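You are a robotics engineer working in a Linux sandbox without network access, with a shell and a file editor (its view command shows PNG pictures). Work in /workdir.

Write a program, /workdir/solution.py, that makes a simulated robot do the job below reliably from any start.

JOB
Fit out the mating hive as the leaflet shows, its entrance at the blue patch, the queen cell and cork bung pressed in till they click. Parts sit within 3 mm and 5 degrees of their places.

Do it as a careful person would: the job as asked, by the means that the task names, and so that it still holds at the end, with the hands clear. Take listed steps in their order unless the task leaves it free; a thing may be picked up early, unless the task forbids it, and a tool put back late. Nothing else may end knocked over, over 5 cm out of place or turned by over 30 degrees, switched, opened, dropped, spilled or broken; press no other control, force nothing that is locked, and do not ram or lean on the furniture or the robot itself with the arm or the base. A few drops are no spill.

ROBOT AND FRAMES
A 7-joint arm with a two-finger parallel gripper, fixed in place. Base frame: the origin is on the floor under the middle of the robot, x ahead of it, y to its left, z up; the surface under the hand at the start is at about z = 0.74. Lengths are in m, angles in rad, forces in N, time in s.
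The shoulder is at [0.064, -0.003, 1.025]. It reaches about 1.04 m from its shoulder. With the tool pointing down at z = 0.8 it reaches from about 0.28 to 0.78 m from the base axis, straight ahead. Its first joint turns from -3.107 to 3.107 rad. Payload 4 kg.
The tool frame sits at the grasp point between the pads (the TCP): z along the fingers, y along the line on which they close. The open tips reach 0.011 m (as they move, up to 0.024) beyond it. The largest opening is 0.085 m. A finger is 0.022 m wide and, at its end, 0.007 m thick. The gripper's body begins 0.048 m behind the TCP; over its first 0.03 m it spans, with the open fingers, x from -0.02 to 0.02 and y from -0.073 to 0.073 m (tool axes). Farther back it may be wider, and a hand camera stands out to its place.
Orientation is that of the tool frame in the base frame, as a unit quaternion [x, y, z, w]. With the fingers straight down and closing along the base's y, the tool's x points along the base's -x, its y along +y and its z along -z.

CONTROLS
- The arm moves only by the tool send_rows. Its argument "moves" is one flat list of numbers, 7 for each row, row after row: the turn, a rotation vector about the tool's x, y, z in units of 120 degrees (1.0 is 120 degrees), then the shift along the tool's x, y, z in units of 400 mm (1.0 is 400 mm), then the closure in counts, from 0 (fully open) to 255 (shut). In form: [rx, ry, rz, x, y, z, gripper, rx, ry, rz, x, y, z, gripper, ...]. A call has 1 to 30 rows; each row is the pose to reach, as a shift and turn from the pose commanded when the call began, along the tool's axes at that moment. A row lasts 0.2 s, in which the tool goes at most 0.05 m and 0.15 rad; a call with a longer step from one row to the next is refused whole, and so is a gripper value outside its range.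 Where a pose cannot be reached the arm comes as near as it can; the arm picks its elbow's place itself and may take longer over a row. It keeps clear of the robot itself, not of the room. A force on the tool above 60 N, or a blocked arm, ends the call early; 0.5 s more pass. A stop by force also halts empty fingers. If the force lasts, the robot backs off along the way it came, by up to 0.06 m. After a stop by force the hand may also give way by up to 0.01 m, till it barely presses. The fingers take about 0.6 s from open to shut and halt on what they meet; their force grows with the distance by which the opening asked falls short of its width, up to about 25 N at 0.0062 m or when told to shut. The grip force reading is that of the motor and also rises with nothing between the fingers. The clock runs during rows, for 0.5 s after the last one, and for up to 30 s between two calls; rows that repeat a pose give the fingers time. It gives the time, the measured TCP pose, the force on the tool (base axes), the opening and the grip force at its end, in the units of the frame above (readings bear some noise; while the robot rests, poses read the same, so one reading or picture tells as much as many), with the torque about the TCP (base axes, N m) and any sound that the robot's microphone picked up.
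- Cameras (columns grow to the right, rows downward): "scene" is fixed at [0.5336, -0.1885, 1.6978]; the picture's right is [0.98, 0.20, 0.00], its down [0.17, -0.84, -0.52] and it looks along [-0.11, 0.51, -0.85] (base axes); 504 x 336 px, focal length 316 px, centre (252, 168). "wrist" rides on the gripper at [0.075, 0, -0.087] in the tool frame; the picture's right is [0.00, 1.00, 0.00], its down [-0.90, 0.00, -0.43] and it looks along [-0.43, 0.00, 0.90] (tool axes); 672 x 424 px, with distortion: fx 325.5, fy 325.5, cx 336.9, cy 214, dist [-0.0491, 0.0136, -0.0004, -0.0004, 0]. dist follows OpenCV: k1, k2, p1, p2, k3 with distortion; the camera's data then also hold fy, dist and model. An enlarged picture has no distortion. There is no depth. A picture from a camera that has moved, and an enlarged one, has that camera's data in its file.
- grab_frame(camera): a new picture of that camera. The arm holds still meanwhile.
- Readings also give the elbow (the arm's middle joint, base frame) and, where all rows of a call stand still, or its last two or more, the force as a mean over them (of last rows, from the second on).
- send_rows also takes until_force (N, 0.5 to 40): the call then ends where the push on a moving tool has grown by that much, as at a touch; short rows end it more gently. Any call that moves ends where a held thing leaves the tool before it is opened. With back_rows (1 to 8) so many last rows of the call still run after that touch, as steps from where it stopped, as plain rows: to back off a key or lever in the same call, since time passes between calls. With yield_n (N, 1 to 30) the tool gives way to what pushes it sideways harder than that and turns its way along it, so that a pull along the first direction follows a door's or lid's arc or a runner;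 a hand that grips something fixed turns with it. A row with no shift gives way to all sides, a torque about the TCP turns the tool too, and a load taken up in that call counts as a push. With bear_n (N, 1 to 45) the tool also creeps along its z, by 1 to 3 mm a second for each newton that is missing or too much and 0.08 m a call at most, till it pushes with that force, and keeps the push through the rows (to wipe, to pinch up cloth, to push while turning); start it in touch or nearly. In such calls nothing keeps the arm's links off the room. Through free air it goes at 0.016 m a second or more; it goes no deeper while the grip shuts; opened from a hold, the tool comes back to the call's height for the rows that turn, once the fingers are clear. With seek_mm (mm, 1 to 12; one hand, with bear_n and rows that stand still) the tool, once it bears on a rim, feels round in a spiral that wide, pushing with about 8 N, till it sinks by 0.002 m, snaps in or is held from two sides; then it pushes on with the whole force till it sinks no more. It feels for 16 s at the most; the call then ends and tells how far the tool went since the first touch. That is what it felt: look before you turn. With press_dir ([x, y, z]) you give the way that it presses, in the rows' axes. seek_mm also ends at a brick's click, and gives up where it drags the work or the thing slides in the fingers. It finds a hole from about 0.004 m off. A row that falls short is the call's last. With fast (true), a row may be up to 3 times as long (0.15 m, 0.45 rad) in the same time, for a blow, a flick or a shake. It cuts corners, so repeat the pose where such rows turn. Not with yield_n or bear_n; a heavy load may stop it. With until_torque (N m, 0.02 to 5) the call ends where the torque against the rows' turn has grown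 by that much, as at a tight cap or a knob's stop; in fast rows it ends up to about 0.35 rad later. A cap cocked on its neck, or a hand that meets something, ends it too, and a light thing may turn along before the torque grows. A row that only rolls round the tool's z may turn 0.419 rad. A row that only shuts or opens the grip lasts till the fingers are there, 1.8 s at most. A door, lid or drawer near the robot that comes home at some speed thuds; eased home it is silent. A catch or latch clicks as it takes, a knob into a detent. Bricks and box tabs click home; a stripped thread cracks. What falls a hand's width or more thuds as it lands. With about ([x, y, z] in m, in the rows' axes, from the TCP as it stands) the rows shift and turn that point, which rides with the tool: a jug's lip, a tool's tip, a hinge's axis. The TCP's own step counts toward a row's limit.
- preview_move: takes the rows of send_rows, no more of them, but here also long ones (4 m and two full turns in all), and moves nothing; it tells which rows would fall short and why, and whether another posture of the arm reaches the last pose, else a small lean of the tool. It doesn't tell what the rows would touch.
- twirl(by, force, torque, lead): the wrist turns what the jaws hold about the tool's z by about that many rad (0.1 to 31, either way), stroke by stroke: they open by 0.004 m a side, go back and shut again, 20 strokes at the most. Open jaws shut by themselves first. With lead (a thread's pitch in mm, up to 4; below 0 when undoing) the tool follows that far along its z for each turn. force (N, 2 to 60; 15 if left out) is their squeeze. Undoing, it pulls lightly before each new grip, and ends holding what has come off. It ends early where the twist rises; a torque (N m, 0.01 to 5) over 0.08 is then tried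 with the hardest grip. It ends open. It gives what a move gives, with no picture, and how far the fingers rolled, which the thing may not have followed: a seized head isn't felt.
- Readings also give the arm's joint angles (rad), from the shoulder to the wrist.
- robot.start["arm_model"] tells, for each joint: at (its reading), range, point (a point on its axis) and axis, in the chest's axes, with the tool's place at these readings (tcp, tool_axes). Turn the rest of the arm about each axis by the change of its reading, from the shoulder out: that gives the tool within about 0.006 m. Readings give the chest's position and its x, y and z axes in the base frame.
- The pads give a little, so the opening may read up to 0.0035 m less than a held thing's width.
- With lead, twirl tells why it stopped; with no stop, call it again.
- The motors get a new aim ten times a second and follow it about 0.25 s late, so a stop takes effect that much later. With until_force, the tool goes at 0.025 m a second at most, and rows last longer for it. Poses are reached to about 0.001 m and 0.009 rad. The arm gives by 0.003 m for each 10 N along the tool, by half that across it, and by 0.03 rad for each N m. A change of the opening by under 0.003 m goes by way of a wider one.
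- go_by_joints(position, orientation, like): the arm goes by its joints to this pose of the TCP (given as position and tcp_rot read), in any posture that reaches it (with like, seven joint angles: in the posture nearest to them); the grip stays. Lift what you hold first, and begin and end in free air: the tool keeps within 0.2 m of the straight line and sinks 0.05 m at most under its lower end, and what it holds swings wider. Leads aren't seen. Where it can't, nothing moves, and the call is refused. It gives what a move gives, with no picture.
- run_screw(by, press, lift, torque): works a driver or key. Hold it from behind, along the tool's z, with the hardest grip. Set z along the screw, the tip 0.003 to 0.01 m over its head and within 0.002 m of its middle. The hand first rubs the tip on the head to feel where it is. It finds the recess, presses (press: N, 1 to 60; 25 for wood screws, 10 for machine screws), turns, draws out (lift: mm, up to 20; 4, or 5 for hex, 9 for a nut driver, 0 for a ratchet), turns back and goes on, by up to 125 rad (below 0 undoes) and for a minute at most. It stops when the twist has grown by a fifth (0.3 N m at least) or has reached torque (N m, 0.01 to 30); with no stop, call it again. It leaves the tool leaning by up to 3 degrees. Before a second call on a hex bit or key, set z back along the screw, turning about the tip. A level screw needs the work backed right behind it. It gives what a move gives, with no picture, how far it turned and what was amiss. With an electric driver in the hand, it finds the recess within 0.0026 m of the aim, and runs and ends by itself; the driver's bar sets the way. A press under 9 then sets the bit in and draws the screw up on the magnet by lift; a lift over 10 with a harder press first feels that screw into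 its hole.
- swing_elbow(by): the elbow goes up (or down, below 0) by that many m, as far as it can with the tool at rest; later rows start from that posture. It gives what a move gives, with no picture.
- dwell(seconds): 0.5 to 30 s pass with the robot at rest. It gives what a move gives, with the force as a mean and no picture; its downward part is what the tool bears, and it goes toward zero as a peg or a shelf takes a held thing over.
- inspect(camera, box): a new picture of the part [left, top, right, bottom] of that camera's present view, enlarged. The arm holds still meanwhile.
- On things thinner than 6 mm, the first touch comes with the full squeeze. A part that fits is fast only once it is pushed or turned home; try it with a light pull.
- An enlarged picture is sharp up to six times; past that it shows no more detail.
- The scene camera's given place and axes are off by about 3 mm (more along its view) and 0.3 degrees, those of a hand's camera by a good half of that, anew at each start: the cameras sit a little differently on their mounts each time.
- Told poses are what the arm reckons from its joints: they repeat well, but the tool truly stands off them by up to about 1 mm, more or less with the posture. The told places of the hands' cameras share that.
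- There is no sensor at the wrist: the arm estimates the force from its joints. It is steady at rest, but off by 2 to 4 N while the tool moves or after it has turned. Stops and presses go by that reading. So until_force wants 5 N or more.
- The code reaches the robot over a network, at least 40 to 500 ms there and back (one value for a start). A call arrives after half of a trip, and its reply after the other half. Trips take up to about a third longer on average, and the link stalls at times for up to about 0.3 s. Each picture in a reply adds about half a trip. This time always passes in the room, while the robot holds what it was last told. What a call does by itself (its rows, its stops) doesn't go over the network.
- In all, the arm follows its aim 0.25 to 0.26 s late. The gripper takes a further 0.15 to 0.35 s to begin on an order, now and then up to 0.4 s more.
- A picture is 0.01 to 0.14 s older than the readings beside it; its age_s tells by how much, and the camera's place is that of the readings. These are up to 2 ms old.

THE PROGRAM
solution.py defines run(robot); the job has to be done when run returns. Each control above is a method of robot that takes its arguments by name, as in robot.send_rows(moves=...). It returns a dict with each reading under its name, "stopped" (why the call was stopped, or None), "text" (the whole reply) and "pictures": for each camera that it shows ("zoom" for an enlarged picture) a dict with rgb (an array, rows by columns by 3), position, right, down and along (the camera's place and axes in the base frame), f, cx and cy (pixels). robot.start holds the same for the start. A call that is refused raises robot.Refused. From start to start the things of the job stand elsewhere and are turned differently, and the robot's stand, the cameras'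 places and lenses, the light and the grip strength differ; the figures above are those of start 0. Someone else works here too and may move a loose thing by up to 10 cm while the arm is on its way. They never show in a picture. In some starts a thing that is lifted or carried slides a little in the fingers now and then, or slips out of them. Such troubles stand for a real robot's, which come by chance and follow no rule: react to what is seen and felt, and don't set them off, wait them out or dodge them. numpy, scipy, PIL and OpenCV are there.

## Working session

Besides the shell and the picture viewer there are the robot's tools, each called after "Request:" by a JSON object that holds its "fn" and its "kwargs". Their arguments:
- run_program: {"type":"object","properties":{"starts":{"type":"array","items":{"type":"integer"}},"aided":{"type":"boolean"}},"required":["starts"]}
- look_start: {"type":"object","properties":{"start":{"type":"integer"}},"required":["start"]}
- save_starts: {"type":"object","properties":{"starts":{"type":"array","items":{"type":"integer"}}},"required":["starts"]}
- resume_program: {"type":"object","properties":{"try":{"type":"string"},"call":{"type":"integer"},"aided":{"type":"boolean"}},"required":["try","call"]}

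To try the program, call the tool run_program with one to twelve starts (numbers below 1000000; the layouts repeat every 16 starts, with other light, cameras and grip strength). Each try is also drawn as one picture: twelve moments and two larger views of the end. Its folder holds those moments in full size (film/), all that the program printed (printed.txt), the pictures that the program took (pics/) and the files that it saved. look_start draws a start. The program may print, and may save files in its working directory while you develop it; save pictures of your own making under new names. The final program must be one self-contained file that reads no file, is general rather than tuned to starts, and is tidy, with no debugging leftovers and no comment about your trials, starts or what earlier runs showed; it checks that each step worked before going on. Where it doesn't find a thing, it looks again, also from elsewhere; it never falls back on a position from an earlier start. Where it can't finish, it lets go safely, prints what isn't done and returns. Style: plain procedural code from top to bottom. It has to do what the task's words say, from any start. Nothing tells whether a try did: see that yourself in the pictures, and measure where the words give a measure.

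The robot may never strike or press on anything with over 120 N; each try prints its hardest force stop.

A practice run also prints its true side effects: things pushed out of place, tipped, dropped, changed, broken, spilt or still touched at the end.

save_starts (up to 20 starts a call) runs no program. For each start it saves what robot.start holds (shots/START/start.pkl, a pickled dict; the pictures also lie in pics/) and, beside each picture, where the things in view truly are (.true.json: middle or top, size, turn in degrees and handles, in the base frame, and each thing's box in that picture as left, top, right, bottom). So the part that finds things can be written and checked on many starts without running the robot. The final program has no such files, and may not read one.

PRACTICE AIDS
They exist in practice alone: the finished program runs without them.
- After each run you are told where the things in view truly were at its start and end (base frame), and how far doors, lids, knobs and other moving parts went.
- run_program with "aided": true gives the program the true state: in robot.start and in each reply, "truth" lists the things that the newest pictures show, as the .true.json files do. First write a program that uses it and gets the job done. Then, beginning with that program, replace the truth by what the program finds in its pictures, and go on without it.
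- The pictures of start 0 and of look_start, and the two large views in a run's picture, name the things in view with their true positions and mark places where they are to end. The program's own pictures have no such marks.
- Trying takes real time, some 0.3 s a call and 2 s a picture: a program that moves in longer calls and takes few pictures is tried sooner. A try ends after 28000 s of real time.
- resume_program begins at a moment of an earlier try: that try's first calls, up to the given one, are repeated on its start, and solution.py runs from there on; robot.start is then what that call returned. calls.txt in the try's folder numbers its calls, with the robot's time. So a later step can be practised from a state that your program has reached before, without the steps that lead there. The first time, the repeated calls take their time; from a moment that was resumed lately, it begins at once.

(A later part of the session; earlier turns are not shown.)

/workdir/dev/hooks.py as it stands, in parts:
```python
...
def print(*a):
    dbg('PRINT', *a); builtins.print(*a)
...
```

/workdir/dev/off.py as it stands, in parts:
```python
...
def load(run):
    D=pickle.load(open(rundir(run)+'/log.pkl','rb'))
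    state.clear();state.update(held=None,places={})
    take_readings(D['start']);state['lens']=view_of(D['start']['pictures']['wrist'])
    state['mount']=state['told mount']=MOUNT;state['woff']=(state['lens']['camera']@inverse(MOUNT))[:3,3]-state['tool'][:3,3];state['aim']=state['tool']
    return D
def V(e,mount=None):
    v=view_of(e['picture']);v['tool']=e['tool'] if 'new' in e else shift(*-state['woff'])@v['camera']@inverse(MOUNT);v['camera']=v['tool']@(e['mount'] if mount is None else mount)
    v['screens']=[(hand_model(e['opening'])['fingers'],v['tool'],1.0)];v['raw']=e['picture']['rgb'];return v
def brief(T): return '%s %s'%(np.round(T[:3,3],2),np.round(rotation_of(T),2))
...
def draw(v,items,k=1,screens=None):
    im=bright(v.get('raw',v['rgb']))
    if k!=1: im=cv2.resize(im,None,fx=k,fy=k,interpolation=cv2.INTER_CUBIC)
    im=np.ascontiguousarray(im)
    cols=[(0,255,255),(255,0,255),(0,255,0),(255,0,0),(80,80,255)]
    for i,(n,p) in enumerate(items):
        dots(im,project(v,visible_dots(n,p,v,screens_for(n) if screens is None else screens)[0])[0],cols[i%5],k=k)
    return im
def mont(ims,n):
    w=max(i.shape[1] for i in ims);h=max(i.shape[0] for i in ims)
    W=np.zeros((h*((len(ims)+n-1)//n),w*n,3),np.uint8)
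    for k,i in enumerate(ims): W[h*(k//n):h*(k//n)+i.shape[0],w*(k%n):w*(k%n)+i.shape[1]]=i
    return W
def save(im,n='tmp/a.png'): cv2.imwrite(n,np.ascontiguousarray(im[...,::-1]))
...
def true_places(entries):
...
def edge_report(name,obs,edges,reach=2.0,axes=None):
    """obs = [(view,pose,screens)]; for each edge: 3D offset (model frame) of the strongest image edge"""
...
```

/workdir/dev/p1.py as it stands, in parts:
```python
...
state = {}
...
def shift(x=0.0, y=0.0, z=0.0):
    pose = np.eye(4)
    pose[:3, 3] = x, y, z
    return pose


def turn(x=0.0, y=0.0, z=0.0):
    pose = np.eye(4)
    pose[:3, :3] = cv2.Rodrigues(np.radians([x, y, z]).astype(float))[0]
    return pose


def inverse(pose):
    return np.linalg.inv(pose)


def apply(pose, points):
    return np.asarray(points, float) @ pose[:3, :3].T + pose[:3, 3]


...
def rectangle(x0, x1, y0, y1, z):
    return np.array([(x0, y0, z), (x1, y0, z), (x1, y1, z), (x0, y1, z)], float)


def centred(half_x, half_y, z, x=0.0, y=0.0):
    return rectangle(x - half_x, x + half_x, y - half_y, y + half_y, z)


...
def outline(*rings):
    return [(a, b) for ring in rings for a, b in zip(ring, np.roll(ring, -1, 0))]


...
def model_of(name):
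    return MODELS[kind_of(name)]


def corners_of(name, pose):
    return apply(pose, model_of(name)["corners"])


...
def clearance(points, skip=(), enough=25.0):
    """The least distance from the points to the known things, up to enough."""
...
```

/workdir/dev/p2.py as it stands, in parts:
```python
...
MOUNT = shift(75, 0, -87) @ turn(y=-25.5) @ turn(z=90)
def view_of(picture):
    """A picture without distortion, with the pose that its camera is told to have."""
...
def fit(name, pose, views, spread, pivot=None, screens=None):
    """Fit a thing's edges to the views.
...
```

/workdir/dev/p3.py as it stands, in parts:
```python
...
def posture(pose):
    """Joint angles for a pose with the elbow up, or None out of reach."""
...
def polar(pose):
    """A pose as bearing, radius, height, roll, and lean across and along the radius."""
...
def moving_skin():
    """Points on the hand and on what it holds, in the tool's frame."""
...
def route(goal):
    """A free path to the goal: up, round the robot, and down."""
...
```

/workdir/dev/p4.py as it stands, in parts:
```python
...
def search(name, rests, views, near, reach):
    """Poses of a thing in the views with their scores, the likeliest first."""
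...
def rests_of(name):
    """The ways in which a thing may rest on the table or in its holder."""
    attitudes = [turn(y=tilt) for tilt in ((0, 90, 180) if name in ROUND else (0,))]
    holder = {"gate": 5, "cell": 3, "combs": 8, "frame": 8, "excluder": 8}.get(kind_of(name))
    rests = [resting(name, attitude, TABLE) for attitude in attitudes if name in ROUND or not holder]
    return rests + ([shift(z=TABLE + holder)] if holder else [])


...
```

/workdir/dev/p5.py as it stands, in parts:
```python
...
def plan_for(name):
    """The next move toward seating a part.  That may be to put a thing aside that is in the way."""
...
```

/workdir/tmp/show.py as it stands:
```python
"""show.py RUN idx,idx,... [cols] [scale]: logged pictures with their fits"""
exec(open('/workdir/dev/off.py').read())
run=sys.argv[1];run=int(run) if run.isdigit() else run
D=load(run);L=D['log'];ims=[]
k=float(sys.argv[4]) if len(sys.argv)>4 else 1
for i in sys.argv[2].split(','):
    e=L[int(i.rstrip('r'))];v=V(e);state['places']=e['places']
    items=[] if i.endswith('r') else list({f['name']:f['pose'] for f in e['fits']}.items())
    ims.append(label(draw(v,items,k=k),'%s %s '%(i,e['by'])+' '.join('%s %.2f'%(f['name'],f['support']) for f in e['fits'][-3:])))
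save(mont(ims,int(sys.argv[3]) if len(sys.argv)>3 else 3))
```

```bash
cd /workdir; cat > tmp/log.sh <<'E'
#!/bin/bash
# log.sh RUN [regex]: compact dev log
sed 's/np.float64//g; s/stopped in row .*changed by/touch/' /workdir/runs/$1/dev.txt | grep -v -e " down None" -e " shut " -e "lifted None" | grep -E "${2:-.}" | cut -c1-${W:-170}
E
chmod +x tmp/log.sh; tmp/log.sh 015_start39 | sed -n '15,75p'
```

```text
[64 175s p20] PLAN grille {'pose': '[ 0.  0. 30.] [180.   0.   0.]', 'width': 8, 'cost': (3.135028973572657), 'name': 'grille', 'source': '[169.  386.8 739.3] [ -0.03   0
[67 182s p21]   wide grille 0.57 2.3
[67 182s p21]   wide gate 0.76 10.2
[67 182s p21] FIND AGAIN gate [226.5 303.5 745. ] [ -0.    -0.01 134.93]
[73 193s p23] confirm gate [((0.64), '[233.8 296.5 745. ] [  0.02   0.04 134.91]'), ((0.54), '[226.4 304.  745. ] [  0.     0.01 134.83]')]
[73 193s p23]   wide fondant 0.78 0.8
[73 193s p23]   wide cell 0.72 1.0
[73 193s p23]   wide bung 0.88 1.0
[73 193s p23] PLAN grille {'pose': '[ 0.  0. 30.] [180.   0.   0.]', 'width': 8, 'cost': (3.135028973572657), 'name': 'grille', 'source': '[169.  386.8 739.3] [ -0.03   0
[76 199s p24]   wide grille 0.49 2.3
[76 199s p24]   wide gate 0.81 0.1
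[76 199s p24]   wide fondant 0.72 0.6
[76 199s p24]   wide cell 0.78 1.1
[76 199s p24]   wide bung 0.91 0.7
[80 206s p25]  seen grille [-1.2 -0.2  0.3] [-0.13 -0.19  0.  ] 0.82 joints [ 68.  35.  -9. 114.   9.  32.  68.]
[88 222s p26]  in hand grille [-0.2  0.1  0.6] [0.02 0.33 0.09] [0.89, 0.86, 0.81]
[88 222s p26]  base floor [0.7 0.9 0. ] [-0.01 -0.01  0.08] 0.82 joints [53. 48. -5. 76.  4. 56. 76.]
[93 231s p26]  inserted touch 0 [-0.3  0.5 -4.5] [ 0.02  0.29 -0.07] [ 1.5  0.6 -0.4] False
[95 232s p27]  in hand grille [0.  0.  0.1] [ 0.07 -0.02 -0.02] [0.89, 0.87, 0.81]
[96 251s p27]    >> send_rows ['the tool went since the first touch: [0.002, -0.001, 0.0]']
[96 251s p27]  felt round [-2.3  1.3  0.1] [0.7  0.31 0.42] [-2.   0.1  0.6] False
[103 262s p28] SEATED grille [1.6 0.6 0.5] [ 0.03  0.58 -0.09] [0.76, 0.7] (0.995, (1.0))
[103 262s p28] PLAN body {'pose': '[96.8 62.  96.6] [  -0. -164.   -0.]', 'width': 12, 'cost': (39.428158109909845), 'name': 'body', 'source': '[244.9 833.6 739.1] [   0.
[111 278s p30]  seen body [-0.6 -0.1  1.1] [-0.17  0.14 -0.11] 0.68 joints [79. 58. 10. 46. -6. 61. -8.]
[120 298s p30] FIND AGAIN body [244.5 833.2 774. ] [  -0.24    0.13 -115.64]
[126 308s p32] confirm body [((0.59), '[245.5 829.  739.2] [  -0.04   -0.08 -117.99]'), ((0.46), '[253.2 843.2 739.9] [  -0.33   -0.25 -118.01]')]
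[126 308s p32] PLAN body {'pose': '[93.4 62.  95.8] [  -0. -172.   -0.]', 'width': 12, 'cost': (35.142161347956126), 'name': 'body', 'source': '[245.5 829.  739.2] [  -0.
[133 323s p34]  seen body [-0.7 -0.3  1. ] [-0.21  0.1  -0.15] 0.68 joints [ 77.  67.   9.  23.  -7.  82. -12.]
[142 343s p34] FIND AGAIN body [245.5 830.2 775.3] [  -0.12    0.3  -118.21]
[148 353s p36] confirm body [((0.61), '[238.6 827.5 739.2] [  -0.09   -0.08 -119.74]'), ((0.49), '[243.8 836.5 740.4] [   0.15    0.09 -119.8 ]')]
[148 353s p36] PLAN body {'pose': '[93.4 62.  95.8] [  -0. -172.   -0.]', 'width': 12, 'cost': (32.309329326108404), 'name': 'body', 'source': '[238.6 827.5 739.2] [  -0.
[155 368s p38]  seen body [-1.   0.4  0.8] [-0.15  0.1  -0.07] 0.68 joints [ 78.  66.  10.  26.  -7.  81. -14.]
[164 390s p38] FIND AGAIN body [239.8 828.1 775.3] [   0.22    0.01 -119.99]
[170 399s p40] confirm body [((0.61), '[238.4 824.2 739. ] [  -0.06   -0.07 -121.83]'), ((0.48), '[247.9 839.1 740.2] [   0.04    0.01 -121.93]')]
[170 399s p40] PLAN body {'pose': '[93.4 62.  95.8] [  -0. -172.   -0.]', 'width': 12, 'cost': (31.68319161522048), 'name': 'body', 'source': '[238.4 824.2 739. ] [  -0.0
[173 407s p41]   wide roof 0.62 0.8
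[177 413s p42]  seen body [-0.7 -0.1  1.3] [-0.18  0.1  -0.08] 0.69 joints [ 79.  65.  10.  29.  -7.  79. -16.]
[186 434s p42] FIND AGAIN body [239.2 824.5 775.2] [   0.      0.16 -121.93]
[192 445s p44] confirm body [((0.61), '[234.3 827.  739. ] [  -0.11   -0.07 -123.71]'), ((0.51), '[227.8 817.2 739.4] [-0.15  0.21 56.3 ]')]
[192 445s p44] PLAN body {'pose': '[93.4 62.  95.8] [  -0. -172.   -0.]', 'width': 12, 'cost': (31.989044659642623), 'name': 'body', 'source': '[234.3 827.  739. ] [  -0.
[195 453s p45]   wide roof 0.61 0.5
[199 460s p46]  seen body [-0.8  0.1  1.1] [-0.16  0.15 -0.06] 0.68 joints [ 80.  65.  11.  28.  -8.  80. -19.]
[208 481s p46] FIND AGAIN body [235.  827.4 775.1] [  -0.21    0.02 -123.78]
[214 491s p48] confirm body [((0.61), '[225.2 833.7 739.6] [  -0.02   -0.04 -125.14]'), ((0.49), '[235.5 848.  740.4] [  -0.05   -0.02 -125.15]')]
[214 491s p48] PLAN body {'pose': '[93.4 62.  95.8] [  -0. -172.   -0.]', 'width': 12, 'cost': (32.77933467727932), 'name': 'body', 'source': '[225.2 833.7 739.6] [  -0.0
[217 500s p49]   wide roof 0.62 1.2
[221 506s p50]  seen body [-0.6  0.1  0.6] [-0.17  0.09 -0.05] 0.68 joints [ 80.  66.   9.  25.  -5.  81. -22.]
[230 527s p50] FIND AGAIN body [225.9 833.1 775.8] [   0.01    0.14 -125.32]
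[236 537s p52] confirm body [((0.59), '[226.7 831.6 739.3] [  -0.02    0.02 -125.9 ]'), ((0.47), '[237.3 846.1 740.2] [  -0.13    0.02 -125.91]')]
[236 537s p52] PLAN body {'pose': '[93.4 62.  95.8] [  -0. -172.   -0.]', 'width': 12, 'cost': (32.44570486796933), 'name': 'body', 'source': '[226.7 831.6 739.3] [  -0.0
[239 546s p53]   wide roof 0.59 0.8
[243 553s p54]  seen body [-0.4  0.2  0.8] [-0.18  0.02 -0.03] 0.69 joints [ 80.  66.   9.  26.  -5.  81. -23.]
[252 574s p54] FIND AGAIN body [227.  831.  774.3] [  -0.15   -0.11 -125.84]
[258 584s p56] confirm body [((0.59), '[222.6 833.7 739.2] [  -0.01   -0.03 -128.87]'), ((0.49), '[233.9 847.6 740.1] [  -0.14   -0.1  -128.86]')]
[258 584s p56] PLAN body {'pose': '[93.4 62.  95.8] [  -0. -172.   -0.]', 'width': 12, 'cost': (32.839530593757196), 'name': 'body', 'source': '[222.6 833.7 739.2] [  -0.
[261 592s p57]   wide roof 0.62 1.0
[265 599s p58]  seen body [-0.4 -0.1  0.9] [-0.18  0.01 -0.04] 0.69 joints [ 82.  66.  10.  26.  -6.  81. -26.]
[274 620s p58] FIND AGAIN body [223.5 833.6 775.5] [   0.29    0.12 -128.82]
[280 629s p60] confirm body [((0.61), '[221.7 827.3 739.3] [  -0.1     0.   -130.32]'), ((0.52), '[228.8 835.6 739.7] [  -0.33   -0.11 -130.3 ]')]
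[280 629s p60] PLAN body {'pose': '[93.4 62.  95.8] [  -0. -172.   -0.]', 'width': 12, 'cost': (31.81998691859681), 'name': 'body', 'source': '[221.7 827.3 739.3] [  -0.1
[283 638s p61]   wide roof 0.65 0.8
```

```bash
cd /workdir; export OMP_NUM_THREADS=1 OPENBLAS_NUM_THREADS=1; dmesg 2>/dev/null | grep -i -e oom -e killed | tail -4; cat > tmp/t.py <<'E'
exec(open('/workdir/dev/off.py').read())
D=load('015_start39');L=D['log']
H=shift(406.6,448.9,770)@turn(z=-45)
print('mount',brief(inverse(MOUNT)@D['mount']))
for i in (3,21,26,27,28,29):
    e=L[i];v=V(e,D['mount']);state['places']=dict(e['places'])
    if e['held']: v['screens'].append((model_of('grille'),v['tool']@e['held'][1],1))
    p,s,f=fit('floor',H,[v],(2,2,2,.3,.3,.3))
    print(i,'known',brief(inverse(H)@e['places']['floor']),'fit',brief(inverse(H)@p),round(s,2),'eye',apply(inverse(H),v['camera'][:3,3]))
    for f in e['fits'][:1]:
        if f['name']=='grille' and i>25: print('    grille',brief(inverse(H@shift(-35,0,-6))@f['pose']))
e=L[26];v=V(e);state['places']=dict(e['places']);v['screens'].append((model_of('grille'),v['tool']@e['held'][1],1))
edge_report('floor',[(v,L[27]['places']['floor'],[])],outline(rectangle(-141, 141, -113, 79, 0), rectangle(-75, 5, -111, -86, 0), centred(50.8, 35.8, 0, x=-35)))
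import resource
state['places']=dict(L[18]['places']);views=[V(e,D['mount']) for e in L[4:11]]
t=time.time();search('bung',rests_of('bung'),views,H[:3,3],650);print(time.time()-t,resource.getrusage(0).ru_maxrss/1e3,'MB')
E
python3 tmp/t.py; python3 tmp/show.py 015_start39 17,26,27,28 2 1.3
```

```text
mount [-0.57  0.9  -1.64] [-0.15  0.09 -0.04]
3 known [-0.04  1.18 -1.21] [ 0.02  0.05 -0.04] fit [ 0.09 -0.36  0.06] [-0.05 -0.02  0.02] 0.96 eye [ -2.22 -18.02 366.49]
21 known [-0.29 -0.58  0.21] [0.   0.   0.02] fit [-3.25  0.6  -0.29] [-0.   -0.04  0.01] 0.8 eye [-195.85 -232.87  212.81]
26 known [-0.29 -0.58  0.21] [0.   0.   0.02] fit [0.37 0.45 0.22] [-0.12 -0.09  0.09] 0.8 eye [-110.13   -1.41  138.11]
    grille [-0.06 -0.65 25.78] [   0.47    0.1  -179.85]
27 known [0.36 0.33 0.22] [-0.01 -0.01  0.1 ] fit [0.73 0.23 0.25] [-0.09 -0.02  0.05] 0.84 eye [-108.89    0.17  117.96]
    grille [0.45 0.72 5.31] [  0.11  -0.01 179.99]
28 known [0.36 0.33 0.22] [-0.01 -0.01  0.1 ] fit [ 0.47 -0.19  0.56] [-0.06 -0.03  0.08] 0.78 eye [-104.99    4.    171.75]
    grille [1.95 0.88 0.75] [0.02 0.58 0.01]
29 known [0.36 0.33 0.22] [-0.01 -0.01  0.1 ] fit [-1.89 -0.21 -1.14] [ 0.03 -0.04  0.1 ] 0.6 eye [-312.45  130.57  261.28]
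[-141. -113.    0.] [ 141. -113.    0.] n 1 offset [-0.    0.08 -0.07] res 0.00
[ 141. -113.    0.] [141.  79.   0.] unseen
[141.  79.   0.] [-141.   79.    0.] n 1 offset [-0.   -0.03 -0.02] res 0.00
[-141.   79.    0.] [-141. -113.    0.] unseen
[ -75. -111.    0.] [   5. -111.    0.] n 1 offset [ 0.   -1.11  0.88] res 0.01
[   5. -111.    0.] [  5. -86.   0.] n 1 offset [0.34 0.   0.29] res 0.00
[  5. -86.   0.] [-75. -86.   0.] n 1 offset [ 0.    0.03 -0.02] res 0.00
[-75. -86.   0.] [ -75. -111.    0.] n 1 offset [ 0.05 -0.    0.01] res 0.00
[-85.8 -35.8   0. ] [ 15.8 -35.8   0. ] unseen
[ 15.8 -35.8   0. ] [15.8 35.8  0. ] unseen
[15.8 35.8  0. ] [-85.8  35.8   0. ] unseen
[-85.8  35.8   0. ] [-85.8 -35.8   0. ] n 1 offset [-0.06 -0.   -0.01] res 0.00
10.935377597808838 746.764 MB
```

View /workdir/tmp/a.png

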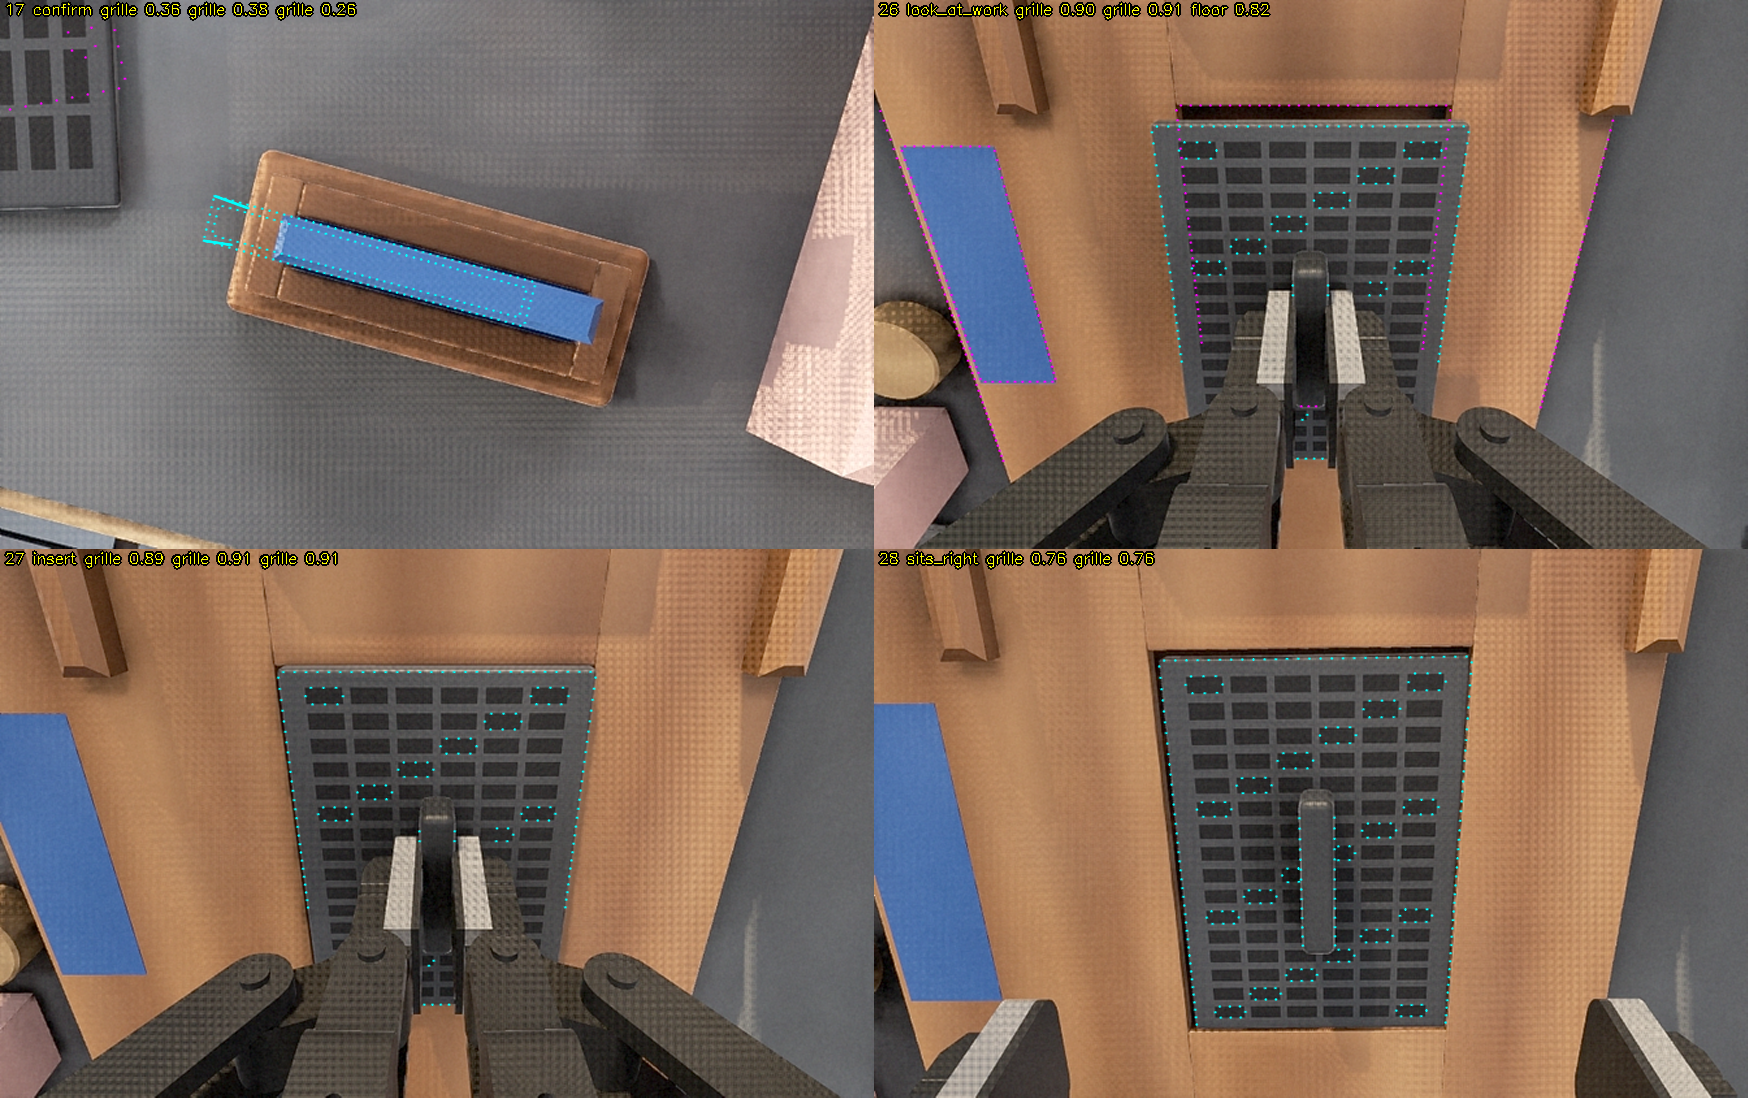

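```bash
cd /workdir; export OMP_NUM_THREADS=1 OPENBLAS_NUM_THREADS=1; cat > tmp/t.py <<'E'
exec(open('/workdir/dev/off.py').read())
D=load('015_start39');L=D['log']
state.update(places=dict(L[30]['places']),failures=[],done=['grille']);state['set aside']=['cell','bung'];P=state['places']
print(brief(P['leaflet']),brief(true_places(L)['leaflet']))
state["table"] = ConvexHull(np.concatenate([corners_of(name, pose)[:, :2] for name, pose in state["places"].items() if name != "robot"])).equations
p=plan_for('body');print(p['cost'],brief(p['pose']))
del P['body'];state['held']=('body',inverse(p['pose']));state['aim']=shift(z=35)@p['source']@p['pose'];state['closure']=255;state['opening']=12;state['joints']=np.radians(posture(state['aim']))
g=shift(z=29)@p['target']@p['pose'];print(polar(state['aim']),polar(g),route(g) is None)
sk=moving_skin()
for n in P: 
    print(n,[round(clearance(apply(t,sk),[m for m in P if m!=n],100)) for t in (state['aim'],g)],end='; ')
E
python3 tmp/t.py
```

```text
[457.87 703.39 739.97] [ -0.09  -0.06 129.69] [620.  643.  740.5] [  0.   0. -33.]
39.428158109909845 [96.76 62.   96.62] [  -0. -164.   -0.]
[ 74.52 746.64 870.76  -9.98  -2.82 -15.76] [ 42.74 625.5  895.85  92.36  15.98   0.66] True
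robot [100, 100]; floor [100, 19]; leaflet [-33, 37]; roof [60, 92]; crown [100, 71]; tub [100, 61]; fondant [100, 72]; bung [100, 55]; cell [100, 45]; frame 1 [100, 55]; rack of frame 1 [100, 51]; frame 2 [100, 95]; rack of frame 2 [100, 79]; frame 3 [100, 100]; rack of frame 3 [100, 100]; frame 4 [100, 100]; rack of frame 4 [100, 100]; frame 5 [100, 100]; rack of frame 5 [100, 100]; excluder [100, 100]; rack of excluder [100, 100]; stand [100, 100]; gate [100, 100]; grille [100, 18]; 
```

```bash
cd /workdir; export OMP_NUM_THREADS=1 OPENBLAS_NUM_THREADS=1; cat > tmp/t.py <<'E'
exec(open('/workdir/dev/off.py').read())
D=load('015_start39');L=D['log'];T=true_places(L)['leaflet']
ims=[draw(V(e,D['mount']),[('leaflet',T),('leaflet',L[20]['places']['leaflet'])],k=.8,screens=[]) for e in [L[0]]+L[4:11]]
v=view_of(D['start']['pictures']['scene']);ims.append(draw(v,[('leaflet',T)],screens=[]))
save(mont(ims,3))
E
python3 tmp/t.py
```

```text
(no output)
```

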